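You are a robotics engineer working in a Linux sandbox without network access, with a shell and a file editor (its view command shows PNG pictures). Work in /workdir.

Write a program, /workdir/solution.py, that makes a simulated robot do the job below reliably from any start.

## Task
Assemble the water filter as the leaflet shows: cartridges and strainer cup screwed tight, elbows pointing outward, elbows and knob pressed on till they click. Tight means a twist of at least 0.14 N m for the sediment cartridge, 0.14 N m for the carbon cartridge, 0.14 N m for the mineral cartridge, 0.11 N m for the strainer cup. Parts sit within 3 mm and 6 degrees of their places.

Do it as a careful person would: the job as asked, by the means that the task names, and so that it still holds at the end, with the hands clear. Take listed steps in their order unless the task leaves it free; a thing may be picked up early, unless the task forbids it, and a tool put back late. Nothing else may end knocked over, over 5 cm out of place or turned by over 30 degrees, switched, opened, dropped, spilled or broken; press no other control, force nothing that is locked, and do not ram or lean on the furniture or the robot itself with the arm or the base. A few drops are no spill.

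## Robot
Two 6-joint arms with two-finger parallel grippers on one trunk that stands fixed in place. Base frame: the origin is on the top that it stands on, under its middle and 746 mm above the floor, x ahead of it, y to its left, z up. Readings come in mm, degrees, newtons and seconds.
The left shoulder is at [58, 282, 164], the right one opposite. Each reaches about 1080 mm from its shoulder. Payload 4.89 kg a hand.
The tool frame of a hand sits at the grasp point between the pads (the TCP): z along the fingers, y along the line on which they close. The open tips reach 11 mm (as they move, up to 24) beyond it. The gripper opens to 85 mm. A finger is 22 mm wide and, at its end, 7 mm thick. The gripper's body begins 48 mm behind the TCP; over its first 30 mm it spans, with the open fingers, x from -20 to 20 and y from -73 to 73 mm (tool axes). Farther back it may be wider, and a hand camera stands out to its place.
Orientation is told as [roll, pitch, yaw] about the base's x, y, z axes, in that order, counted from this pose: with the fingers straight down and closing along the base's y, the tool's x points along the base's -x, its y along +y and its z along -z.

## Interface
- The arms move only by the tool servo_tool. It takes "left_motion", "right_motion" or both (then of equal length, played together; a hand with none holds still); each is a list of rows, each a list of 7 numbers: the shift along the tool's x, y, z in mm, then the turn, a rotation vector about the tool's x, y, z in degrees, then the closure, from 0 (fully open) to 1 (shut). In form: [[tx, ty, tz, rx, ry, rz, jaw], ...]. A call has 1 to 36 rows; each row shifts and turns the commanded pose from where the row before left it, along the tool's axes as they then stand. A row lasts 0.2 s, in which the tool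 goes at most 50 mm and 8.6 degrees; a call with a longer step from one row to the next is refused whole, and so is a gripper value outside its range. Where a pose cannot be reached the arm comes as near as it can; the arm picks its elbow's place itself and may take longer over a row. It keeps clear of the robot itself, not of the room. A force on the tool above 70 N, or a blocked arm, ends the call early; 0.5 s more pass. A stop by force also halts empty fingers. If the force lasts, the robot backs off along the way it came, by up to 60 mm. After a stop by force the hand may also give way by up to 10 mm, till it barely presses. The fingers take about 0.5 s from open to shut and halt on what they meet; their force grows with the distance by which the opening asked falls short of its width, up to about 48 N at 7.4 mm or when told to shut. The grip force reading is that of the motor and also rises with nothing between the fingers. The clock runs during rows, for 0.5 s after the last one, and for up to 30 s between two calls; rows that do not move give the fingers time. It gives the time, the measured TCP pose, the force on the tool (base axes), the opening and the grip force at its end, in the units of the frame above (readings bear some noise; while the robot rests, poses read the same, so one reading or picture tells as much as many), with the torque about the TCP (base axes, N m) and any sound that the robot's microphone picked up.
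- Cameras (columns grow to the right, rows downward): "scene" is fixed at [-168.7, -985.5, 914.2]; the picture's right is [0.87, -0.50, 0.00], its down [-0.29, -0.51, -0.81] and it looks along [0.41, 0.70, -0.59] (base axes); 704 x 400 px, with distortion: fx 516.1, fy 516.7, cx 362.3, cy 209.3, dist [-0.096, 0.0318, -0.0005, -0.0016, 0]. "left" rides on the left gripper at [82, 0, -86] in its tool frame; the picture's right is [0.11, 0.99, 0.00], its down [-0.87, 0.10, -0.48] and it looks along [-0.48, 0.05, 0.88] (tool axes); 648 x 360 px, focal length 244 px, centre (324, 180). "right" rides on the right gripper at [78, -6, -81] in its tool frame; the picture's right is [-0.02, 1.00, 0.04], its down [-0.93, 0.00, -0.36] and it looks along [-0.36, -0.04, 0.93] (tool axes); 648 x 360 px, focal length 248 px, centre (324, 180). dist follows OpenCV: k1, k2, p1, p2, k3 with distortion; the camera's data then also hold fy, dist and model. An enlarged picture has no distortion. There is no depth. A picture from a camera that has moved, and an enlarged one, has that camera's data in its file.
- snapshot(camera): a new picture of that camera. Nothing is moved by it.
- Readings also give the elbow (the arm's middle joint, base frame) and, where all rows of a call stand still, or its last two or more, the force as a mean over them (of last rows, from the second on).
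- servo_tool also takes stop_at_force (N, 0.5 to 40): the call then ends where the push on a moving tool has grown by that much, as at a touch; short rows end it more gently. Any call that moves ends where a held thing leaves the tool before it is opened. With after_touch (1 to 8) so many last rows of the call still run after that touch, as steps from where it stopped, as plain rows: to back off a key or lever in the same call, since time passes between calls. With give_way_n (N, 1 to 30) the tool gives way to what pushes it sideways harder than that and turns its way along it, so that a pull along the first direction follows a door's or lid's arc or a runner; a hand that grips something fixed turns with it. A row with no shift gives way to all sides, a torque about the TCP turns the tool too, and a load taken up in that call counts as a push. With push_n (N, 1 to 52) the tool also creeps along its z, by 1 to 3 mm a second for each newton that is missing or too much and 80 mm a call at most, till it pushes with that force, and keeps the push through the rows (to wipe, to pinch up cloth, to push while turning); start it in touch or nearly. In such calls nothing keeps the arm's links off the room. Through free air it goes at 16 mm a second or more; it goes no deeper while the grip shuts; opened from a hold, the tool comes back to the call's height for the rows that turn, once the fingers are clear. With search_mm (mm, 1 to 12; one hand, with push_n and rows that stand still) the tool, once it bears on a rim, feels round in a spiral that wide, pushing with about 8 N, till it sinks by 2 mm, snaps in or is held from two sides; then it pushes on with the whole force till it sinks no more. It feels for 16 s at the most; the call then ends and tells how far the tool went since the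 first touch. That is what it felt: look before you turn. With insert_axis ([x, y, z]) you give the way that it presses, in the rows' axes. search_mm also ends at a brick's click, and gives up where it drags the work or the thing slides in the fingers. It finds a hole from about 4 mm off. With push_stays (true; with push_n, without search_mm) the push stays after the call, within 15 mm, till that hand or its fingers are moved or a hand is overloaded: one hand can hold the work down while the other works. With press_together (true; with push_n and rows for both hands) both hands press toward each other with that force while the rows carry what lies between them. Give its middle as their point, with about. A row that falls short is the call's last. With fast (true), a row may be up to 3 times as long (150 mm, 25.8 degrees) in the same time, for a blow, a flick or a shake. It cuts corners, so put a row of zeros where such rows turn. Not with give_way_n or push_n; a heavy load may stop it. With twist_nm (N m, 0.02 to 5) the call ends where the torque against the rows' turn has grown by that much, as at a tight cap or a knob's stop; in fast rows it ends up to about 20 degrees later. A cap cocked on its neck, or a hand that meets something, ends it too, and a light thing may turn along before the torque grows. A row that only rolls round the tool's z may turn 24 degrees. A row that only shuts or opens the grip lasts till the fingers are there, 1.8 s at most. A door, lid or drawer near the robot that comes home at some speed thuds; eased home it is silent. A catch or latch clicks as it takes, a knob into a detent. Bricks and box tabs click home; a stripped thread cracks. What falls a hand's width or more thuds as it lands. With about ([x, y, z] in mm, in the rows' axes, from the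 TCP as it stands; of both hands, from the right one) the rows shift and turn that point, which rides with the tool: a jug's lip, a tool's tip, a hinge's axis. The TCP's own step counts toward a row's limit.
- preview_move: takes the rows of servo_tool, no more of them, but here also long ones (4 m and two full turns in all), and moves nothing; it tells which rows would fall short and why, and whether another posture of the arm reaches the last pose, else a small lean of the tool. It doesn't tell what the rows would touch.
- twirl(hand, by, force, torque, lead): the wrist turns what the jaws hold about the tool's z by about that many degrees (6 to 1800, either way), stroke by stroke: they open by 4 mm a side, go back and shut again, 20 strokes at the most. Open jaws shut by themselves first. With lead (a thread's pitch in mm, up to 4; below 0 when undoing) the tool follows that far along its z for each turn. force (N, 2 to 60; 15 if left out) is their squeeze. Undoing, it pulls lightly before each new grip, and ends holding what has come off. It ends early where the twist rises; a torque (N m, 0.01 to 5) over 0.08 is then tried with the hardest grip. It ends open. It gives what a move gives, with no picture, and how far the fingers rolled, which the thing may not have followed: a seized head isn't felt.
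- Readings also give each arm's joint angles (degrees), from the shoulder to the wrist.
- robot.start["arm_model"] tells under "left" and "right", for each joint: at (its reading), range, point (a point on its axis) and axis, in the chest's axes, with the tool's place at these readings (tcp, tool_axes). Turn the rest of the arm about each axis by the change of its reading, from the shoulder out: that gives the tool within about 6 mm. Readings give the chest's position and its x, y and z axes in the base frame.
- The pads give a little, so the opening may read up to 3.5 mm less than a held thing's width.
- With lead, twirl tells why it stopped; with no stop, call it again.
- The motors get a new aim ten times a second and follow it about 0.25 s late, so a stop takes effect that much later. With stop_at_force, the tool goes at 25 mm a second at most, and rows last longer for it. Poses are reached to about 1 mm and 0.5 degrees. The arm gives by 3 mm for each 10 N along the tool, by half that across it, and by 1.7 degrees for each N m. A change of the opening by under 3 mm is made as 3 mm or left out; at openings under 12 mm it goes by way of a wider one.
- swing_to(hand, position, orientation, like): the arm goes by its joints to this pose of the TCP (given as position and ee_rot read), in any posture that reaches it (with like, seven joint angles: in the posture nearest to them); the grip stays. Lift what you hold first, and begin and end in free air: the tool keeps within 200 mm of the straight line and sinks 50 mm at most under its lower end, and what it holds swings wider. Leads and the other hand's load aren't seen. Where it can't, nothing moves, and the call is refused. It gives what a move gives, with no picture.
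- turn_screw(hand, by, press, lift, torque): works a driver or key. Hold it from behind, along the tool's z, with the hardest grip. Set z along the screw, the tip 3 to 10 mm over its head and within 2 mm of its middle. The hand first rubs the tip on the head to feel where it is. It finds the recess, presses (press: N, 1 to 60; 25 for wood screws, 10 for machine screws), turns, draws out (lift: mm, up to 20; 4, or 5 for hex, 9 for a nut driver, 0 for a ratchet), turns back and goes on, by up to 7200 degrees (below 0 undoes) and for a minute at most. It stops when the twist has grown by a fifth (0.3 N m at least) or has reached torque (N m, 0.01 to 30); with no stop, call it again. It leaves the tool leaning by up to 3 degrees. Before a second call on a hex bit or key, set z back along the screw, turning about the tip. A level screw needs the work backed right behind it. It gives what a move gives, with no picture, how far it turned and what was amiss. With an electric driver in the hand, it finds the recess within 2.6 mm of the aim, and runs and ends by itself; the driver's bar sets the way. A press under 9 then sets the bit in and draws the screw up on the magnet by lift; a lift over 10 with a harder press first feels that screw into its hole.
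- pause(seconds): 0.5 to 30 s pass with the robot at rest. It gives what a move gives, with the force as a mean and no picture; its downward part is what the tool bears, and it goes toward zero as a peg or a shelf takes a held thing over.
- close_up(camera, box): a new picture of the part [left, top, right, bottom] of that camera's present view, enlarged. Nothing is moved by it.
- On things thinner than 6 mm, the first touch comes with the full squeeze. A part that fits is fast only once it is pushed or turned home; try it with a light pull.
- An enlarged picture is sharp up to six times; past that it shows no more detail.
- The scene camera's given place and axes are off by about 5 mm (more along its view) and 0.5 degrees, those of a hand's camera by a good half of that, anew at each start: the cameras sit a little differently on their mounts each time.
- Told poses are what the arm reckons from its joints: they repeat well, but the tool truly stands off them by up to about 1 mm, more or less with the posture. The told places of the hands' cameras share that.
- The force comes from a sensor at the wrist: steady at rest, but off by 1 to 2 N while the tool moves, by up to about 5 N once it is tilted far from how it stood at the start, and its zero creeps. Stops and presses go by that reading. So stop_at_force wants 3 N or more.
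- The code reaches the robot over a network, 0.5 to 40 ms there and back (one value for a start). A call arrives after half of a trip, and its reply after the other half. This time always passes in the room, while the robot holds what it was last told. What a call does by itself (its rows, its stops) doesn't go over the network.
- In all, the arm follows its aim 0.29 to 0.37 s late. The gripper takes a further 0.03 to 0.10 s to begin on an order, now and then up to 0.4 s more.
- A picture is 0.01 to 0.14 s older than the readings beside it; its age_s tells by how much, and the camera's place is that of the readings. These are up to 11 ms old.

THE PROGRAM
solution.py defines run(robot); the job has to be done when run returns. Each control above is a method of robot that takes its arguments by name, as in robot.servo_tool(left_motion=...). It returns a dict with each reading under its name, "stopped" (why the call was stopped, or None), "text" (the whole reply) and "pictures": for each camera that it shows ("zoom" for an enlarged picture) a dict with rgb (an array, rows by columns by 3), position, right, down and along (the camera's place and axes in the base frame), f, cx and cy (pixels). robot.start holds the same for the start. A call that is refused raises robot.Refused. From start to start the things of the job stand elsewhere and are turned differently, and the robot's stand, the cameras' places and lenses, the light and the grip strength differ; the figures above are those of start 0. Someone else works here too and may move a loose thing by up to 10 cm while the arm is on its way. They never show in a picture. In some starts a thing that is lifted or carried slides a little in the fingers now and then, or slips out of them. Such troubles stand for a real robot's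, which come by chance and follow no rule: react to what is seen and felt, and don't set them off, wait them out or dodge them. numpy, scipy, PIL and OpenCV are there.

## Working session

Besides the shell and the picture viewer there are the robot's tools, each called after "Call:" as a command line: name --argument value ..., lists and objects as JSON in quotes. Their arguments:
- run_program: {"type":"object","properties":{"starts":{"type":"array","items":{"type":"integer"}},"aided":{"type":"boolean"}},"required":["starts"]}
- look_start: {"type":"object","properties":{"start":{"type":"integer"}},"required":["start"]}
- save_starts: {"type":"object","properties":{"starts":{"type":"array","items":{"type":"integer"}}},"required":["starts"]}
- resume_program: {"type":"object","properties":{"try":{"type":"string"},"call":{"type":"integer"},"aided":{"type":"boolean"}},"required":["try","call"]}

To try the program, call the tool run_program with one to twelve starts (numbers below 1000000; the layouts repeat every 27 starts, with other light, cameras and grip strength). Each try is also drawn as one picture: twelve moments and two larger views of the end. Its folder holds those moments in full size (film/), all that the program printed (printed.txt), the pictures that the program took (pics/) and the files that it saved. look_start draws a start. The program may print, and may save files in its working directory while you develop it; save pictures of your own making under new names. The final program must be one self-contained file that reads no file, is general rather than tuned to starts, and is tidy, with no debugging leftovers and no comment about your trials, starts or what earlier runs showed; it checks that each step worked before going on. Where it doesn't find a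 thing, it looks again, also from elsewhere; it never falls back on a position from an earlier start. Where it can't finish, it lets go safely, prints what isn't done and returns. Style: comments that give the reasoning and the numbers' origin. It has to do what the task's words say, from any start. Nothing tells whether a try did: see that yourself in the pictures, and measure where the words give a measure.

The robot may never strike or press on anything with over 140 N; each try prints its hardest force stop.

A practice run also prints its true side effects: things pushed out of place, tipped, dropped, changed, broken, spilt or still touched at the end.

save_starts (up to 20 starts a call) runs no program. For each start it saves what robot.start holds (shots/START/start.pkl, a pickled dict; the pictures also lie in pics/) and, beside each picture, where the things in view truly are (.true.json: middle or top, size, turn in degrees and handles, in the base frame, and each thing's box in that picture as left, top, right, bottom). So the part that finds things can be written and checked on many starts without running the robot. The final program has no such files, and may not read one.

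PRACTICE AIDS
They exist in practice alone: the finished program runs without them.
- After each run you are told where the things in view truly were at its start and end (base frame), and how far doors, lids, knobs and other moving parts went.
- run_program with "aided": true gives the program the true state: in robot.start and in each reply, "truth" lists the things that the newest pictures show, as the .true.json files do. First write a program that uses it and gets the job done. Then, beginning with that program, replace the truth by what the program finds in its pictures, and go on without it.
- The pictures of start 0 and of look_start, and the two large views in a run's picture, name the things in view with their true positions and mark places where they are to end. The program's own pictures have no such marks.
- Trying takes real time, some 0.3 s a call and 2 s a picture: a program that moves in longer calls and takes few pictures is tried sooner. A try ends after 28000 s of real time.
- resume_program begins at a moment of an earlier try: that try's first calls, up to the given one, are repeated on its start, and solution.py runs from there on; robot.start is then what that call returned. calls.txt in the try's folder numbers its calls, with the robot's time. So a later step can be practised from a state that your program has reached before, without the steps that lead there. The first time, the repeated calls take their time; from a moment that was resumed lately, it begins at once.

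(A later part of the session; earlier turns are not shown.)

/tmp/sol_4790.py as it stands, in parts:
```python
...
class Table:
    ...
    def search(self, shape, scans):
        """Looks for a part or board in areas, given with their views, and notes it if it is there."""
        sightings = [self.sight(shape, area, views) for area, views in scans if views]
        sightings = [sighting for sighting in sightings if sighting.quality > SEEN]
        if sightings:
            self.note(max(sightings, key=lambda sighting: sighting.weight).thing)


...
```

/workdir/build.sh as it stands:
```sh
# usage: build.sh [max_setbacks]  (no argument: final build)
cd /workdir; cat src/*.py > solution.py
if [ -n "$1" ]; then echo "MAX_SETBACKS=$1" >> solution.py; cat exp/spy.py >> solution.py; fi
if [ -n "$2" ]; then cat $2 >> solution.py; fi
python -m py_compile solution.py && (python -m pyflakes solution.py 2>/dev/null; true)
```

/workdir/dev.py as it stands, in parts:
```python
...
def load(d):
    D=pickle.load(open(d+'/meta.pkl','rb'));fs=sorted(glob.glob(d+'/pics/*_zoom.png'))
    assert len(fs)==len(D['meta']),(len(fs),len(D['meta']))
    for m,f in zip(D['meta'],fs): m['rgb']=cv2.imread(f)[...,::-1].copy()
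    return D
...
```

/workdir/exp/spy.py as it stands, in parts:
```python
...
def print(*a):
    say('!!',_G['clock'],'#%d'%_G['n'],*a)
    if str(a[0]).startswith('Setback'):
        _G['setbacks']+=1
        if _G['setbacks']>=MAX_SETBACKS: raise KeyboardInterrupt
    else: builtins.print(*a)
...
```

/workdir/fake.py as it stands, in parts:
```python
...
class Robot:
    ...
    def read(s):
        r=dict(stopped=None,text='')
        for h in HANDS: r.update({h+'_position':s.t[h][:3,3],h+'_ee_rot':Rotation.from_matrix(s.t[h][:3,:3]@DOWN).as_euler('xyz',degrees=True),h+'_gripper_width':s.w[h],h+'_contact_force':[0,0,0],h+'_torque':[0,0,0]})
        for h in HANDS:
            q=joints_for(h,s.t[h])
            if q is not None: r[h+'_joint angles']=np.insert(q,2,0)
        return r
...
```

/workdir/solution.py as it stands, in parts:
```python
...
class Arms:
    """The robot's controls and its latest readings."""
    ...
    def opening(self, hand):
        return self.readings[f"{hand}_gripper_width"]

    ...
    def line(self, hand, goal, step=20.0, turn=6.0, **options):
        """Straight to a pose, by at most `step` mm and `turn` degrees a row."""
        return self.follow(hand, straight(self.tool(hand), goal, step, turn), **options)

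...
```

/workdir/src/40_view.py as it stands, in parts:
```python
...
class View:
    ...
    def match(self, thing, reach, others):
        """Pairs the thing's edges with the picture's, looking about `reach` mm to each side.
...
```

```bash
cd /workdir && cat src/50_plan.py
```

```text
# ---------------------------------------------------------------------------
# Grips
# ---------------------------------------------------------------------------

HOVER = 65.0  # how far back along the fingers a hand waits and looks before it closes in
LIFT = 30.0  # loads rise and sink this far straight up and down
LEAST_GAP = 1.3  # the arm's and the cameras' errors together
LEAST_BITE = 3.0  # a round part that is caught nearer to the pads' edge shoots out
STANDING, LYING = 0, 90  # leans of a part
# From roomy to tight: how far the hand keeps off other things, and each pad off the part.
ALLOWANCES = ((4, 6), (1.5, 4), (0, 3), (-4, 2.5))


def within_pad(from_tips):
    """How far inside a pad's outline (22 by 38 mm) these points lie, seen along the tool's y."""
    return np.minimum(11 - np.abs(from_tips[:, 0]), 19 - np.abs(from_tips[:, 2] + 19))


class Grip:
    """A way to hold a thing: `hold` is its frame in the tool's. The fingers come up to it with
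    `slack` on each side of its width."""

    def __init__(self, hold, width, slack, is_sure=True):
        self.hold, self.width, self.is_sure = hold, width, is_sure
        self.opening = min(width + 2 * slack, FULL_OPENING)

    def tool(self, frame, back=0.0):
        """The tool's pose for the part in this frame, drawn back along the fingers."""
        return frame @ inverse(self.hold) @ pose(place=-back * Z)

    def narrowed(self):
        """To let go of a part on the crowded manifold, the fingers open by 3 mm a side only."""
        return Grip(self.hold, self.width, 3)

    def passes_over(self, thing, room):
        """Whether the open hand gets into this grip without touching the part."""
        part, gripper = Obstacles(thing.moved_to(self.hold).solids()), room.gripper(self.opening)
        return all(part.gap(gripper - [0, 0, back, 0]) > LEAST_GAP for back in (0, 12, 30))

    def fits_in(self, room, frame, gap=LEAST_GAP):
        """Whether there is room to come, close and lift; or, backward, to set down and leave."""
        stations = ([(self.tool(frame), self.width)]
                    + [(self.tool(frame, back), self.opening) for back in (0, HOVER, 12, 32)]
                    + [(shifted(self.tool(frame), up * Z), self.width) for up in (LIFT, LIFT / 2)])
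        return all(room.gap_at(*station) >= gap for station in stations)


def pinch(thing, turn, point, inset, slack):
    """The grip whose fingertips reach `inset` beyond this point of the part. It isn't sure if a
    collar or spout is only just caught or only just missed."""
    from_tips = (thing.scale * (thing.shape.surface - point)) @ turn - inset * Z
    inner, pinched, outer = (np.r_[0, from_tips[within_pad(from_tips) > depth, 1]]
                             for depth in (1, -1, -3))
    width = np.ptp(pinched)
    centring = [0, -(pinched.min() + pinched.max()) / 2, tip_reach(width) - inset]
    return Grip(pose(turn.T, centring - thing.scale * point @ turn), width, slack,
                is_sure=np.ptp(outer) - np.ptp(inner) < 3)


def grip_turn(roll, lean, flip):
    """The tool's axes in a part's: it closes across the part's axis, along its x turned by roll,
    and leans from pointing at the part's foot."""
    return rot(Z, roll) @ rot(X, lean) @ rot(Z, flip) @ DOWN


def top_grips(thing, slack):
    """Grips from straight above, as mounting wants them. An elbow is taken by its back and the end
    of its spout: only so does the hand fit beside the cartridges."""
    part = thing.shape
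    for roll in range(0, 360, 15 if part.spout is None else 180):
        yield pinch(thing, grip_turn(roll, 0, 90), part.grip_heights[0] * Z, part.inset, slack)


def slanted_grips(thing, slack, lean):
    """All other grips, best first, for a part that is to be set down at this lean. The hand
    should slant about as far one way when it takes it as the other way when it sets it down."""
    part, ground, options = thing.shape, thing.surface()[:, 2].min(), []
    rolls = range(0, 180, 15) if part.spout is None else (-8, 0, 8, 90)
    angles = itertools.product(rolls, np.arange(-180, 180, 7.5), (90, -90))
    ways = [(turn, height * Z, rank) for turn in itertools.starmap(grip_turn, angles)
            for rank, height in enumerate(part.grip_heights)]
    if part.height() * thing.scale < FULL_OPENING - 2 * slack:
        # End to end; the flat ends also hold off centre, which keeps the pads off a board's edge.
        turns = [rot(Z, roll) @ rot(X, flip) for roll in range(0, 360, 15) for flip in (90, -90)]
        ways += [(turn, part.height() / 2 * Z + aside * turn[:, 0], 3)
                 for turn in turns for aside in (0, 5, -5)]
    upright_flanks = (part.flanks[:, 5] > 0.9) & (np.abs(part.flanks[:, 7]) < 0.1)
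    least_bite = LEAST_BITE if part is MESH else max(LEAST_BITE, slack - 1.5)  # the mesh is thin
    for turn, point, rank in ways:
        across, closing, pointing = (thing.frame[:3, :3] @ turn).T
        skew, slant = abs(angle_between(closing, Z) - 90), angle_between(pointing, -Z)
        slant_after = angle_between(turn[:, 2], -upward(part, turn[:, 2], lean))
        if skew > 40 or max(slant, slant_after) > 70:
            continue
        # The fingertips' lowest corner stays 2 mm above what the part rests on.
        spare = thing.at(point)[2] - ground - 2 - 11 * abs(across[2]) - 20 * abs(closing[2])
        axis = thing.scale * (part.flanks[upright_flanks, :3] - point) @ turn
        for inset in np.arange(min(part.inset, spare / abs(pointing[2])), -8, -3):
            bite = min(within_pad(axis - inset * Z).max(), 8)
            if part.spout is not None and abs(turn[0, 1]) > 0.9 and point[2] > 14:
                spout_end = thing.scale * (SPOUT_END - point) @ turn - inset * Z
                bite = min(bite, within_pad(spout_end[None])[0] + 2)  # a flat end needs less
            if bite > least_bite:
                cost = skew / 12 + (slant ** 2 + slant_after ** 2) / 900 + 0.5 * rank - 0.5 * bite
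                options.append((cost - 0.01 * inset, turn, point, inset))
    grips = (pinch(thing, *option, slack) for _, *option in sorted(options, key=lambda o: o[0]))
    return (grip for grip in grips if grip.is_sure)


def shoves(thing, direction):
    """Ways to set the shut fingers just behind a part so as to push it: upright and low if there
    is room, else leaning, aside or higher up."""
    axes = rot(Z, heading(direction))
    points, middle = thing.surface() @ axes, thing.middle() @ axes
    tips = lattice(spaced(-11, 11, 6), (-13, 0, 13), tip_reach(0) - spaced(0, 38, 6))
    leans = [np.eye(3), rot(X, 25), rot(X, -25), rot(Y, 25), rot(Y, -25)]
    heights = np.arange(points[:, 2].min() + 2, points[:, 2].max() - 5, 5)
    yaws = (180, 90, -90, 0)
    for lean, aside, height, yaw in itertools.product(leans, (0, 7, -7), heights, yaws):
        turn = lean @ rot(Z, yaw) @ DOWN
        fingers = tips @ turn.T
        place = np.array([0, middle[1] + aside - fingers[fingers[:, 2].argsort()[:15], 1].mean(),
                          height - fingers[:, 2].min()])
        apart = points[:, None] - (fingers + place)
        meet = np.linalg.norm(apart[..., 1:], axis=-1) < 7
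        if meet.any():
            tool = pose(axes) @ pose(turn, place + (apart[meet][:, 0].min() - 3) * X)
            yield Grip(inverse(tool) @ thing.frame, 0, 0)


def upward(part, pointing, lean):
    """What is up, in the part's axes, once fingers that point this way have set it down."""
    if lean == STANDING:
        return Z
    if part.spout is None:
        return unit(-pointing * [1, 1, 0] + 1e-6 * X)
    return min(ELBOW_SIDES, key=lambda rest: rest[2] @ pointing)[2]


# ---------------------------------------------------------------------------
# Choosing a hand, a grip and a place
# ---------------------------------------------------------------------------

class Move:
    """A hand takes a thing with a grip and brings it into the frame `goal`. By its kind, it is to
    "mount" it there, to "put" it down, or to "slide" it there. The other arm meanwhile rests with
    its first joint at `swivel`."""

    def __init__(self, kind, thing, stance, grip, goal):
        self.kind, self.thing, self.grip, self.goal = kind, thing, grip, goal
        self.hand, self.swivel = stance


class Planner:
    """Finds the next move for one part. Only a part that stands can be taken from above and
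    mounted, so any other is first stood up on a free place, or laid where that can be done."""

    def __init__(self, table, lenses, part, deadline=math.inf):
        self.table, self.lenses, self.part, self.deadline = table, lenses, part, deadline
        self.rooms, self.outlooks, self.dead_ends = {}, {}, collections.Counter()
        near = "left" if table.things[part].middle()[1] > 0 else "right"
        self.stances = [(hand, swivel) for swivel in (0, 35, -60) for hand in (near, OTHER[near])]

    def places(self):
        return {hand: list(itertools.islice(self.free_places(hand), 8)) for hand in HANDS}

    def room(self, stance, margin):
        if time.process_time() > self.deadline:
            raise TimeoutError
        if (stance, margin) not in self.rooms:
            self.rooms[stance, margin] = Room(stance[0], self.table.obstacles(self.part, margin),
                                              self.lenses, resting_joints(stance[1]))
        return self.rooms[stance, margin]

    def free_places(self, hand):
        """Places on the bare table, roomy and near ones first, out of the shoulders' swing."""
        table = self.table
        places = lattice(np.arange(200, 620, 20), SIDE[hand] * np.arange(-100, 521, 20),
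                         [table.height()])
        things, walls = Obstacles(table.solids(self.part) + mast()), Obstacles(table.walls())
        clear = np.minimum(things.distances(places + 5 * Z).min(axis=0),
                           walls.distances(places).min(axis=0) - 120)
        way = np.linalg.norm(places - table.things[self.part].middle(), axis=1)
        from_root = np.linalg.norm((places @ MIRROR[hand] - ARM_ROOT)[:, :2], axis=1)
        worth = np.where((clear > 42) & (from_root > 265), np.minimum(clear, 100) - way / 10, -FAR)
        if table.things[self.part].lean() < 10:
            worth[way < 70] = -FAR  # standing it where it stands would gain nothing
        while worth.max() > -FAR:
            place = places[worth.argmax()]
            yield place
            worth[np.linalg.norm(places - place, axis=1) < 70] = -FAR

    def placings(self, thing, stance, grip, lean):
        """Frames in which a part so held can be set down at this lean, the least turned first."""
        up, room = upward(self.part, grip.hold[2, :3], lean), self.room(stance, 8)
        hand = room.gripper(grip.opening)
        lowest = (carry(inverse(grip.hold), hand[:, :3]) @ up - hand[:, 3]).min()
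        if lowest < thing.scale * (self.part.surface @ up).min() + LEAST_GAP:
            return
        turn = turn_onto(thing.frame[:3, :3] @ up, Z) @ thing.frame[:3, :3]
        for place in self.places[stance[0]]:
            for yaw in sorted(range(-180, 180, 30), key=abs):
                frame = shifted(thing.resting(rot(Z, yaw) @ turn), place)
                if grip.fits_in(room, frame):
                    yield frame

    def takes(self, thing, grips, stance, margin):
        room = self.room(stance, margin)
        return (grip for grip in grips
                if grip.fits_in(room, thing.frame) and grip.passes_over(thing, room))

    def seatings(self, grip, stance):
        """The frames in which a part so held can be seated. Best are those that put the camera in
        front of the manifold, where it sees most of it."""
        seat, front = self.table.seated(self.part).frame, -self.table.things[MANIFOLD].frame[:3, 1]
        goals = [seat @ pose(rot(Z, yaw))
                 for yaw in (range(0, 360, 10) if self.part.spout is None else [0])]
        goals.sort(key=lambda goal: -grip.tool(goal)[:3, 0] @ front)
        return (goal for goal in goals if grip.narrowed().fits_in(self.room(stance, 0), goal))

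    def mountings(self, thing, margin, slack):
        def roll(move):
            return np.ptp([joints_for(move.hand, move.grip.tool(frame))[5]
                           for frame in (thing.frame, move.goal)])

        for stance in self.stances:
            moves = [Move("mount", thing, stance, grip, goal)
                     for grip in self.takes(thing, top_grips(thing, slack), stance, margin)
                     for goal in itertools.islice(self.seatings(grip, stance), 1)]
            yield from filter(self.has_route, sorted(moves, key=roll))

    def leads_on(self, thing, lean):
        """Whether a part set down like this could be taken further, with room to spare."""
        key = tuple(np.round(thing.frame, 1).ravel())
        if key not in self.outlooks:
            self.outlooks[key] = any(self.mountings(thing, 8, 6) if lean == STANDING
                                     else self.puttings(thing, 8, 6, STANDING))
        return self.outlooks[key]

    def shortlists(self, thing, grips, margin):
        """For each stance, the grips that leave room for the gripper: a test that they share."""
        def has_room(grip):
            hand = self.room(self.stances[0], margin).gripper(grip.opening)
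            return things.gap(np.c_[carry(grip.tool(thing.frame), hand[:, :3]), hand[:, 3]], 2) > 1

        things = Obstacles(self.table.obstacles(self.part, margin))
        return zip(self.stances, itertools.tee(filter(has_room, grips), len(self.stances)))

    def puttings(self, thing, margin, slack, lean):
        for stance, grips in self.shortlists(thing, slanted_grips(thing, slack, lean), margin):
            for grip in self.takes(thing, grips, stance, margin):
                for goal in self.placings(thing, stance, grip, lean):
                    move = Move("put", thing, stance, grip, goal)
                    if self.leads_on(squared(thing.moved_to(goal)), lean) and self.has_route(move):
                        yield move
                        break

    def clearings(self, thing):
        """Moves that take a loose neighbour out of the way."""
        near = Obstacles(thing.solids())
        others = [other for shape, other in self.table.things.items()
                  if other is not thing and shape in self.table.loose()
                  and near.gap(other.balls()) < 28]
        for allowance, other in itertools.product(ALLOWANCES[:-1], others):
            planner = Planner(self.table, self.lenses, other.shape, self.deadline)
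            for lean in (STANDING, LYING):
                yield from planner.puttings(other, *allowance, lean)

    def can_slide(self, thing, goal):
        """Whether the thing would meet nothing on its way but what it touches already."""
        things = Obstacles(self.table.obstacles(self.part, 2))
        gaps = [things.gap(thing.moved_to(frame).balls())
                for frame in straight(thing.frame, goal, 8, 3)]
        return min(gaps) > gaps[0] - 1.5

    def slidings(self, thing, grips, goal):
        for stance, shortlist in self.shortlists(thing, grips, 0):
            for grip in self.takes(thing, shortlist, stance, 0):
                if all(grip.fits_in(self.room(stance, 0), frame)
                       for frame in straight(thing.frame, goal, 12, 5)[1:]):
                    yield Move("slide", thing, stance, grip, goal)
                    break

    def nudges(self, thing, distances, is_better):
        """Pushes that take a part to a better place."""
        for distance, direction in itertools.product(distances, spokes(16)):
            pushed = thing.moved_to(shifted(thing.frame, distance * direction))
            if self.can_slide(thing, pushed.frame) and is_better(pushed):
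                yield from self.slidings(thing, shoves(thing, direction), pushed.frame)

    def freeings(self, thing):
        """Pushes that take a part away from what keeps the fingers from getting round it."""
        def is_free(thing):
            return any(any(self.takes(thing, grips, stance, 4)) for stance in self.stances[:2])

        grips = list(itertools.islice(slanted_grips(thing, 6, LYING), 40))
        if not is_free(thing):
            yield from self.nudges(thing, (25, 45, 80, 140), is_free)

    def last_resorts(self, thing):
        """Any push that takes the part farther from the nearest tall things."""
        def crowding(thing):
            return np.exp(-others.distances([thing.middle() + 20 * Z]) / 40).sum()

        others = Obstacles(self.table.solids(self.part, *BOARDS) + mast())
        now = crowding(thing)
        return self.nudges(thing, (80, 45, 25, 12), lambda pushed: crowding(pushed) < now)

    def has_route(self, move):
        """Whether the hand finds its way from its rest to the part, on with it, and back. A search
        that fails takes long, so after two the hand is written off for this errand."""
        grip, frames, stance = move.grip, (move.thing.frame, move.goal), (move.hand, move.swivel)
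        errand = (stance, *(tuple(frame[:2, 3] // 50) for frame in frames))
        if self.dead_ends[errand] >= 2:
            return False
        lifted = [joints_for(move.hand, shifted(grip.tool(frame), LIFT * Z)) for frame in frames]
        waiting = [joints_for(move.hand, grip.tool(frame, HOVER)) for frame in frames]
        room = self.room(stance, 0)
        found = (any(room.routes(*lifted, grip.width, move.thing.moved_to(grip.hold).balls()))
                 and all(any(room.routes(resting_joints(), end, grip.opening)) for end in waiting))
        self.dead_ends[errand] += not found
        return found

    def moves(self):
        """Room round the fingers counts for more than saving a move. Each kind of move gets a
        minute of thought; one that exists is mostly found within seconds."""
        thing, searches = self.table.things[self.part], []
        for margin, slack in ALLOWANCES:
            if margin < 0:
                searches += [self.clearings(thing), self.freeings(thing)]
            if thing.lean() < 10:
                searches.append(self.mountings(thing, margin, slack))
            searches += [self.puttings(thing, margin, slack, lean) for lean in (STANDING, LYING)]
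        for search in [*searches, self.last_resorts(thing)]:
            self.deadline = time.process_time() + 60
            with contextlib.suppress(TimeoutError):
                yield from search


def leaves_room(table, lenses, frame, reserve):
    """Whether a hand gets at every port with the manifold in this frame, even if the work should
    nudge it by `reserve` toward the robot's post."""
    model, frame = Table(), shifted(frame, -reserve * unit(frame[:3, 3] * [1, 1, 0]))
    model.things = {shape: thing for shape, thing in table.things.items() if shape is LEAFLET}
    model.mounted, model.surveyed = list(PARTS), True
    model.note(table.things[MANIFOLD].moved_to(frame))
    while model.mounted:
        planner = Planner(model, lenses, model.mounted.pop())
        thing = model.things.pop(planner.part)
        if not any(any(planner.takes(thing, top_grips(thing, 3), stance, 0))
                   for stance in planner.stances):
            return False
    return True


def manifold_slides(table, lenses):
    """Moves that make room by drawing the manifold a little way by one of its studs. It stays well
    within the 50 mm by which a thing may end out of place."""
    base, planner, handles = table.things[MANIFOLD], Planner(table, lenses, MANIFOLD), []
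    for x, y, radius, *_ in STUDS:
        stud, width = base.at((x, y, DECK + DISC)), 2 * radius * base.scale
        tools = [pose(rot(Z, yaw) @ DOWN, stud + (2.5 + tip_reach(width)) * Z)
                 for yaw in sorted(range(0, 360, 30), key=lambda yaw: abs(yaw - 180))]
        grips = [Grip(inverse(tool) @ base.frame, width, 5) for tool in tools]
        if any(any(planner.takes(base, grips, stance, 0)) for stance in planner.stances):
            handles.append((stud, grips))
    for distance, (stud, grips), way in itertools.product(range(10, 66, 5), handles, spokes(24)):
        # Drawn off its middle it also turns, against the friction of its corners, 150 mm out.
        lever = (stud - base.frame[:3, 3]) * [1, 1, 0]
        yaw = np.degrees(distance * np.cross(lever, way)[2] / (150 ** 2 + lever @ lever))
        goal = shifted(turned(base.frame, rot(Z, yaw), stud), distance * way)
        if (np.linalg.norm(goal[:3, 3] - base.frame[:3, 3]) < 42 and planner.can_slide(base, goal)
                and leaves_room(table, lenses, goal, 8)):
            yield from planner.slidings(base, grips, goal)
```

```bash
cd /workdir && cat src/*.py > solution.py && cat >> solution.py <<'EOF'

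def run(robot):
    a=Arms(robot)
    print(a.readings['clock'],a.readings['left_position'],a.readings['left_ee_rot'],a.opening('left'))
    for i in range(16):
        r=robot.snapshot(camera='scene');t=[x for x in r.get('truth') or [] if 'carbon' in x['name']]
        print('%.1f'%(i*0.3),[(x['centre'],x.get('yaw'),x.get('tilt')) for x in t]);time.sleep(0.3)
EOF
```

```text
(no output)
```

Call:
resume_program --try "037_start418" --call 275 --aided true

```text
start 418: the program ran to its end; ended at 446 s after 16 calls; force stops 0; side effects: wf carbon is still touched; picture: runs/040_start418/film.png
truly, at the start (base frame, mm): filter manifold middle [289.0, -14.0, 15.0], turned -101.0 degrees; mesh strainer middle [354.0, -266.0, 15.0], turned -139.0 degrees; sediment cartridge middle [457.0, 246.0, 14.0], turned 4.0 degrees; carbon cartridge middle [361.0, 163.0, 23.0], turned 59.0 degrees; mineral cartridge middle [135.0, 164.0, 14.0], turned -60.0 degrees; strainer cup middle [279.0, -210.0, 15.0], turned 9.0 degrees; red elbow middle [204.0, -156.0, 1.0], turned -110.0 degrees; blue elbow middle [379.0, -293.0, 9.0], turned -162.0 degrees; flow knob middle [239.0, -283.0, 12.0], turned -159.0 degrees; water filter leaflet middle [583.0, 52.0, 123.0], turned -90.0 degrees; fittings board middle [287.0, -277.0, -1.0], turned -90.0 degrees; cartridge board middle [281.0, 196.0, -1.0], turned -96.0 degrees
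truly, at the end (base frame, mm): filter manifold middle [290.0, -13.0, 15.0], turned -101.0 degrees; mesh strainer middle [354.0, -266.0, 15.0], turned -139.0 degrees; sediment cartridge middle [331.0, 58.0, 80.0], turned 103.0 degrees; carbon cartridge middle [360.0, 338.0, 73.0], turned 83.0 degrees; mineral cartridge middle [135.0, 164.0, 14.0], turned -60.0 degrees; strainer cup middle [279.0, -210.0, 15.0], turned 9.0 degrees; blue elbow middle [379.0, -293.0, 9.0], turned -162.0 degrees; flow knob middle [239.0, -283.0, 12.0], turned -159.0 degrees; cartridge board middle [281.0, 196.0, -1.0], turned -96.0 degrees; water filter leaflet middle [583.0, 52.0, 123.0], turned -90.0 degrees
441.1 [359.8, 348.6, 102.2] [-0.1, -52.4, -90.3] 46.1
0.0 [([360.0, 338.0, 72.0], 83.0, 1)]
0.3 [([360.0, 338.0, 73.0], 83.0, 1)]
0.6 [([360.0, 338.0, 73.0], 83.0, 1)]
0.9 [([360.0, 338.0, 73.0], 83.0, 1)]
1.2 [([360.0, 338.0, 73.0], 83.0, 1)]
1.5 [([360.0, 338.0, 73.0], 83.0, 1)]
1.8 [([360.0, 338.0, 73.0], 83.0, 1)]
2.1 [([360.0, 338.0, 73.0], 83.0, 1)]
2.4 [([360.0, 338.0, 73.0], 83.0, 1)]
2.7 [([360.0, 338.0, 73.0], 83.0, 1)]
3.0 [([360.0, 338.0, 73.0], 83.0, 1)]
3.3 [([360.0, 338.0, 73.0], 83.0, 1)]
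3.6 [([360.0, 338.0, 73.0], 83.0, 1)]
3.9 [([360.0, 338.0, 73.0], 83.0, 1)]
4.2 [([360.0, 338.0, 73.0], 83.0, 1)]
4.5 [([360.0, 338.0, 73.0], 83.0, 1)]
```

```bash
cd /workdir && sh build.sh && cmp solution.py old/solution_v9.py && echo restored
```

```text
restored
```

```bash
cd /workdir && for r in $(ls runs | cut -c1-3 | sort -u); do n=$(ls -d runs/${r}_* | wc -l); l=$(cat runs/${r}_*/printed.txt runs/${r}_*/log.txt 2>/dev/null | grep Setback | grep -E "left the tool|slipped out" | grep -c -E "left hand|cartridge"); a=$(cat runs/${r}_*/printed.txt runs/${r}_*/log.txt 2>/dev/null | grep Setback | grep -c -E "left the tool|slipped out"); [ $a -gt 0 ] && echo "$r tries=$n slips=$a left=$l"; done; cat runs/*/printed.txt runs/*/log.txt 2>/dev/null | grep Setback | grep -o "row [0-9]* (.* the held" | awk '{print $2}' | sort -n | uniq -c | awk '{printf "%s:%s ",$2,$1}'; echo; cat src/45_table.py
```

```text
016 tries=6 slips=1 left=0
018 tries=6 slips=1 left=1
019 tries=7 slips=5 left=2
021 tries=8 slips=5 left=3
024 tries=8 slips=5 left=0
025 tries=8 slips=6 left=3
027 tries=1 slips=2 left=2
028 tries=8 slips=6 left=5
031 tries=8 slips=2 left=2
032 tries=7 slips=11 left=8
037 tries=8 slips=16 left=10
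1:1 4:4 5:7 6:5 7:6 8:15 9:4 10:1 13:1 14:1 15:2 16:1 17:1 18:2 19:1 20:1 21:2 22:1 32:1 36:1 


# ---------------------------------------------------------------------------
# What is known of the table
# ---------------------------------------------------------------------------

# Qualities of a sighting. In close-ups a true fit has about 0.35, a wrong one about 0.1.
GLIMPSED, SEEN, SURELY_SEEN = 0.08, 0.15, 0.22
CLOSE_RANGE = 20.0  # how far round a glimpse a close look settles the matter
ALL_TURNS = Rotation.random(1500, random_state=0).as_matrix()


def squared(thing, noise=5.0):
    """A resting part without what is noise in its fit: if it stands, it stands straight, and a
    round one, whose roll can't be seen, has its x level."""
    turn, axis = thing.frame[:3, :3], thing.frame[:3, 2]
    if not noise < thing.lean() < 180 - noise:
        axis = np.sign(axis[2]) * Z
    if thing.shape.spout is None:
        level = unit(np.cross(Z, axis) + 1e-6 * X)
        squaring = np.c_[level, np.cross(axis, level), axis] @ turn.T
    else:
        squaring = turn_onto(turn[:, 2], axis)
    return thing.moved_to(turned(thing.frame, squaring, thing.middle()))


class Table:
    """The things as they were last seen."""

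    def __init__(self):
        self.things = {}  # by shape
        self.mounted = []  # the parts that are done; they go with the manifold
        self.clicked = set()
        self.surveyed = False  # if not, a loose part may be anywhere

    def loose(self):
        return [part for part in PARTS if part not in self.mounted]

    def height(self):
        return self.things[MANIFOLD].frame[2, 3]

    def scale(self):
        return self.things[MANIFOLD].scale

    def seated(self, part):
        """The part as it is to sit on the manifold."""
        base = self.things[MANIFOLD]
        turn = base.frame[:3, :3] @ rot(Z, part.spout or 0)
        return Thing(part, pose(turn, base.at(part.seat)), base.scale)

    def on_port(self, part):
        """The part at each stage of its way from the rim of its port to its seat."""
        seated = self.seated(part)
        return [seated.moved_to(shifted(seated.frame, up * Z)) for up in (0, 3, 6, 9, 12)]

    def misfit(self, thing):
        """How far a part is from its seat: mm to the side, mm above and degrees."""
        off = inverse(self.seated(thing.shape).frame) @ thing.frame
        is_round = thing.shape.spout is None
        angle = thing.lean() if is_round else np.linalg.norm(turn_vector(off[:3, :3]))
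        return np.linalg.norm(off[:2, 3]), off[2, 3], angle

    def is_on_port(self, thing):
        """Whether a part is ready to be fastened. One that uses up half of the 6 degrees allowed
        is better set on anew, as long as it is loose."""
        aside, above, angle = self.misfit(thing)
        return (aside < 4 and above < thing.shape.entry * thing.scale
                and (angle < 3 or thing.shape in self.clicked))

    def note(self, thing):
        self.things[thing.shape] = squared(thing) if thing.shape in PARTS else thing
        self.things.update({part: self.seated(part) for part in self.mounted})

    def solids(self, *without):
        return [solid for shape, thing in self.things.items() if shape not in without
                for solid in thing.solids()]

    def walls(self):
        """The wall runs close behind the leaflet's stand, askew by up to 7 degrees either way.
        Till the leaflet is seen, the arms keep out of where the two may stand."""
        if LEAFLET not in self.things:
            return [block(pose(), (490, -330, 0), (FAR, 440, 200)),
                    block(pose(), (530, -330, 0), (FAR, 440, 275)),
                    block(pose(), (590, -FAR, -FAR), (FAR, FAR, FAR))]
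        foot = self.things[LEAFLET].at((0, 210, 0))
        return [block(pose(rot(Z, skew), foot), (0, -FAR, -FAR), (FAR, FAR, FAR))
                for skew in (-7, 7)]

    def obstacles(self, without=None, margin=0.0):
        """What an arm has to keep off, padded by the margin except where things lie on it.
        A margin below zero lets the fingers nudge loose parts."""
        floor = self.height() if self.surveyed else TALLEST
        solids = self.walls() + [block(pose(), (-FAR, -FAR, -FAR), (FAR, FAR, floor))]
        for shape, thing in self.things.items():
            if shape in BOARDS:
                solids += thing.solids()[:1] + thing.solids(np.clip(margin, 0, 1.5))[1:]
            elif shape is not without:
                solids += thing.solids(margin if shape in self.loose() else max(margin, 0))
        return solids

    def spots(self, shape, area, step, heights):
        """Places in the area (two corners) on which a part could rest, clear of other things."""
        xs, ys = (np.arange(low, high, step) for low, high in np.transpose(area))
        spots = lattice(xs, ys, self.height() + self.scale() * np.array(heights))
        on_deck = Obstacles(self.things[MANIFOLD].solids()[:1]).distances(spots)[0] < 8
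        spots = spots[on_deck | (spots[:, 2] < self.height() + DECK / 2)]
        for solid in self.solids(shape, *BOARDS) + mast():  # one by one, to spare memory
            spots = spots[Obstacles([solid]).distances(spots + 8 * Z)[0] > 0]
        return spots

    def is_possible(self, thing):
        """Whether the thing would stick neither in the table nor in another thing."""
        others = Obstacles(self.solids(thing.shape, *BOARDS) + mast())
        return (thing.surface()[:, 2].min() > self.height() - 4
                and np.mean(others.distances(thing.surface()).min(axis=0) < 0) < 0.15)

    def grounded(self, thing):
        """Views from above tell heights least well, so the table or a board settles it."""
        for level in (0, BOARD_TOP * self.scale()):
            gap = thing.surface()[:, 2].min() - self.height() - level
            if abs(gap) < 2.5:
                return thing.moved_to(shifted(thing.frame, -gap * Z))
        return thing

    def sight_board(self, board, area, views):
        turns = [rot(Z, yaw) for yaw in range(0, 360, 4)]
        model, spots = Thing(board, pose(), self.scale()), self.spots(board, area, 7, [0])
        guesses = candidates(model, turns, spots, views, 7, 12)
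        return best_fit(guesses, views, FLAT, COARSE, self.solids(board))

    def best_among(self, part, turns, spots, views, known):
        model = Thing(part, pose(), self.scale())
        guesses = [fit(guess, views, reaches=FINE[:3])
                   for guess in candidates(model, turns, spots, views, part.spacing + 1, 14)]
        guesses = [*filter(self.is_possible, guesses), *known] or guesses[:1]
        return best_fit(guesses, views, FREE, FINE[1:], self.solids(part), retries=12)

    def sight(self, part, area, views, ruled_out=()):
        """The best sighting of a part that rests in this area or sits on its port, but for the
        surroundings of the things that are ruled out."""
        def is_open(places):
            gaps = np.linalg.norm(places[..., None, :2] - closed, axis=-1)
            return gaps.min(axis=-1, initial=FAR) > CLOSE_RANGE

        closed = np.reshape([thing.middle()[:2] for thing in ruled_out], (-1, 2))
        spots = self.spots(part, area, part.spacing + 1, [0, BOARD_TOP, DECK])
        known = [thing for thing in self.on_port(part) if is_open(thing.middle())]
        return self.best_among(part, part.rests(), spots[is_open(spots)], views, known)

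    def sight_closely(self, thing, views):
        """Once a part's place is known, it is tried every way round: it may lean on something."""
        part, (x, y, _), step = thing.shape, thing.middle(), thing.shape.spacing + 1
        near = step * np.arange(-4, 5)
        heights = np.maximum(thing.surface()[:, 2].min() + near[3:-2], self.height())
        spots = lattice(x + near, y + near, heights)
        # The mesh's two ends are alike, so it is never on its head.
        for turns in (part.rests(), ALL_TURNS[(ALL_TURNS[:, 2, 2] > -0.3) | (part is not MESH)]):
            sighting = self.best_among(part, turns, spots, views, [thing])
            thing = sighting.thing
        if not 20 < thing.lean() < 160:
            # What seems to stand askew more likely stands straight, unless that fits much worse.
            rival = best_fit([squared(thing, 20)], views, UPRIGHT, FINE, self.solids(part), 6)
            sighting = rival if rival.weight > 0.85 * sighting.weight else sighting
        sighting.thing = self.grounded(squared(sighting.thing))
        return sighting
```

```bash
cd /workdir && cat > t33.py <<'EOF'
import glob,re,numpy as np
for f in sorted(glob.glob('runs/*/log.txt')):
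    L=open(f).read().split('\n');mv=None
    for i,l in enumerate(L):
        if l.startswith('MOVE'): mv=l
        if l.startswith('!!') and ('left the tool' in l or 'slipped out' in l) and mv:
            name=mv.split()[3][:4]
            j=i
            while j>0 and 'left the tool' not in L[j-1] and i-j<6: j-=1
            s=L[j-1] if i-j<6 else L[i-3]
            m=re.search(r'\[([-\d. ]+)\] \[([-\d. ]+)\]',s)
            if not m: continue
            p=np.array(m.group(1).split(),float)
            nxt=[x for x in L[i:] if re.match(r'  (close|inspect) '+name,x)]
            nx=[x for x in nxt if 'inspect' in x][:1] or nxt[:1]
            if not nx: print(f[5:-8],name,p,'none');continue
            q=np.array(re.search(r'\[([-\d. ]+)\]',nx[0]).group(1).split(),float)
            print(f[5:-8],name,'mount' if ' mount' in mv else 'put',re.search(r'row \d+|slipped',l).group(0),p.round(),q.round(),'dist %.0f'%np.linalg.norm((p-q)[:2]))
EOF
python t33.py
```

```text
016_start20 stra [ 367.8 -406.6  151.7] none
018_start20 sedi put row 4 [316. 155. 164.] [330. 171.  32.] dist 21
019_start13 sedi mount row 5 [420. 286. 167.] [413. 429.  15.] dist 143
019_start13 red put slipped [ 404. -481.   63.] [ 330. -458.    1.] dist 77
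019_start7 red put row 8 [ 356. -320.   58.] [ 403. -268.    7.] dist 70
019_start7 red put row 8 [ 377. -290.  100.] [ 510. -264.    5.] dist 135
019_start9 blue mount row 8 [ 341. -366.  221.] [ 349. -409.   17.] dist 44
021_start19 sedi put row 6 [302. 383. 107.] [235. 371.  27.] dist 68
021_start26 carb mount row 13 [339.  21. 183.] [488. 173.  19.] dist 212
021_start26 carb mount row 8 [ 420. -361.  131.] [ 420. -360.   50.] dist 1
021_start26 carb mount row 8 [ 420. -360.  130.] [ 413. -360.   50.] dist 7
021_start26 mine [339.5 466.7 129.1] none
024_start10 flow mount row 5 [ 302. -142.  177.] [ 306. -139.   19.] dist 6
024_start2 blue put row 14 [ 332. -267.   65.] [ 364. -294.    7.] dist 41
024_start2 blue put row 4 [ 360. -321.  103.] [ 341. -293.    8.] dist 34
024_start2 flow mount row 6 [ 287. -172.   65.] [ 287. -173.   19.] dist 1
024_start21 red mount row 15 [ 452. -347.  171.] [ 449. -362.    6.] dist 16
027_start117 blue mount row 5 [ 336. -404.  152.] [ 338. -320.   10.] dist 84
027_start117 flow mount row 4 [ 238. -252.  148.] [ 238. -252.   22.] dist 0
028_start122 sedi mount row 5 [374. 297. 154.] [364. 392.  51.] dist 95
028_start122 blue put row 6 [ 367. -368.   48.] [ 377. -363.    6.] dist 11
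028_start123 sedi mount row 9 [338. 400. 136.] [379. 457.  22.] dist 70
028_start123 red put row 8 [ 398. -284.   67.] [ 408. -277.   18.] dist 12
028_start124 blue put row 15 [309. 399.  67.] [291. 417.   3.] dist 26
028_start127 blue put row 8 [410. -27.  63.] [390. -26.  13.] dist 21
031_start131 mine put row 9 [180. 271.  71.] [128. 263.  20.] dist 52
031_start131 mine put row 18 [339. 464. 220.] [250. 603.  16.] dist 165
```

```bash
cd /workdir && cat > t34.py <<'EOF'
import sys,json,glob,numpy as np,cv2
run=sys.argv[1];groups=[tuple(map(int,a.split('-'))) for a in sys.argv[2:]]
calls=[l.split() for l in open(f'runs/{run}/calls.txt')]
cl=[int(c[0]) for c in calls if c[3].startswith('close')]
files=sorted(glob.glob(f'runs/{run}/pics/*zoom*.json'),key=lambda f:int(f.split('/')[-1].split('_')[0]))
print(len(cl),len(files),files[:2])
outs=[]
for a,b in groups:
    ys,xs=np.meshgrid(np.arange(900,-100,-1.6),np.arange(750,-50,-1.6));P=np.stack([xs,ys,0*xs],-1)
    out=np.zeros(P.shape,np.uint8)
    for n,f in zip(cl,files):
        if a<=n<=b:
            c=json.load(open(f));im=cv2.imread(glob.glob(f[:-5]+'.[pj][np]g')[0])
            d=P-c['position'];z=d@c['along'];u=(d@c['right'])/z*c['f']+c['cx'];v=(d@c['down'])/z*c['f']+c['cy']
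            ok=(z>0)&(u>=0)&(v>=0)&(u<im.shape[1]-1)&(v<im.shape[0]-1)
            out[ok]=cv2.remap(im,u.astype('f4'),v.astype('f4'),1)[ok]
    outs.append(out)
cv2.imwrite('/tmp/o.png',np.hstack(outs))
EOF
python t34.py 037_start418 293-298 301-306; awk '$1>330 && $1<480' runs/037_start418/calls.txt | awk '{printf "%s%s ", $1,substr($4,1,1)} END{print ""}'
```

```text
3017 3017 ['runs/037_start418/pics/011_zoom.json', 'runs/037_start418/pics/012_zoom.json']
331p 332s 333c 334p 335s 336c 337p 338s 339c 340p 341s 342p 343s 344c 345c 346c 347c 348c 349c 350p 351s 352c 353c 354c 355c 356c 357c 358p 359s 360c 361c 362c 363c 364c 365c 366p 367s 368c 369c 370c 371c 372c 373c 374p 375s 376c 377c 378c 379c 380c 381c 382p 383s 384c 385c 386c 387c 388c 389c 390p 391s 392p 393s 394c 395c 396c 397c 398p 399s 400c 401c 402c 403c 404c 405c 406p 407s 408c 409c 410c 411c 412c 413c 414p 415s 416p 417s 418c 419c 420c 421c 422c 423c 424p 425s 426c 427c 428c 429c 430c 431c 432p 433s 434c 435c 436c 437c 438c 439c 440p 441s 442p 443s 444c 445c 446c 447c 448p 449s 450c 451c 452c 453c 454c 455c 456p 457s 458c 459c 460c 461c 462c 463c 464p 465s 466p 467s 468c 469c 470c 471c 472c 473c 474p 475s 476c 477c 478c 479c 
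```

View /tmp/o.png

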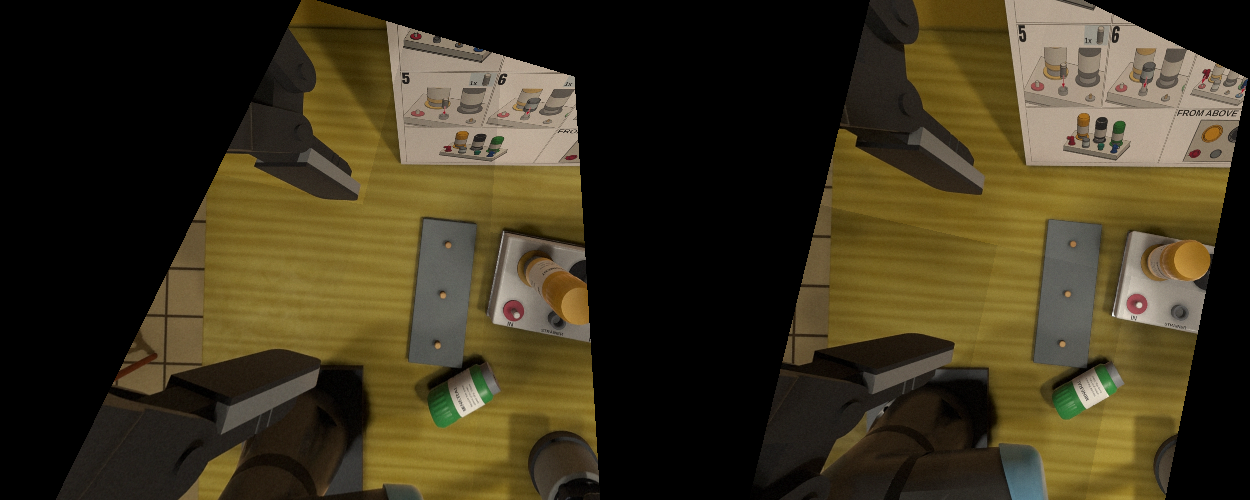

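```bash
cd /workdir && cmp solution.py old/solution_v9.py && cat > t35.py <<'EOF'
import sys,json,glob,numpy as np,cv2,os
runs={}
for r in sorted(glob.glob('runs/*')):
    if os.path.exists(r+'/pics') and len(os.listdir(r+'/pics'))>300 and int(r[5:8]) in (25,28,31,32,37,24,21,19): runs[int(r.split('start')[1])%27]=r
outs=[]
for k in sorted(runs):
    r=runs[k]
    files=sorted(glob.glob(r+'/pics/*zoom*.json'),key=lambda f:int(f.split('/')[-1].split('_')[0]))[:110]
    ys,xs=np.meshgrid(np.arange(850,-850,-4.),np.arange(650,150,-4.));P=np.stack([xs,ys,0*xs],-1)
    out=np.zeros(P.shape,np.uint8)
    for f in files:
        c=json.load(open(f))
        if c['position'][2]<380: continue
        im=cv2.imread(glob.glob(f[:-5]+'.[pj][np]g')[0])
        d=P-c['position'];z=d@c['along'];u=(d@c['right'])/z*c['f']+c['cx'];v=(d@c['down'])/z*c['f']+c['cy']
        ok=(z>0)&(u>=0)&(v>=0)&(u<im.shape[1]-1)&(v<im.shape[0]-1)
        w=cv2.remap(cv2.blur(im,(3,3)),u.astype('f4'),v.astype('f4'),1);ok&=w.sum(-1)>out.sum(-1)
        out[ok]=w[ok]
    for y in range(-800,801,100): x=int((850-y)/4);cv2.line(out,(x,115),(x,125),(255,255,255) if abs(y)!=500 else (0,0,255),1)
    cv2.putText(out,str(k),(2,14),0,0.5,(255,255,255));outs.append(out)
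while len(outs)%3: outs.append(outs[0]*0)
cv2.imwrite('/tmp/o.png',np.vstack([np.hstack(outs[i:i+3]) for i in range(0,len(outs),3)]))
EOF
python t35.py
```

```text
(no output)
```

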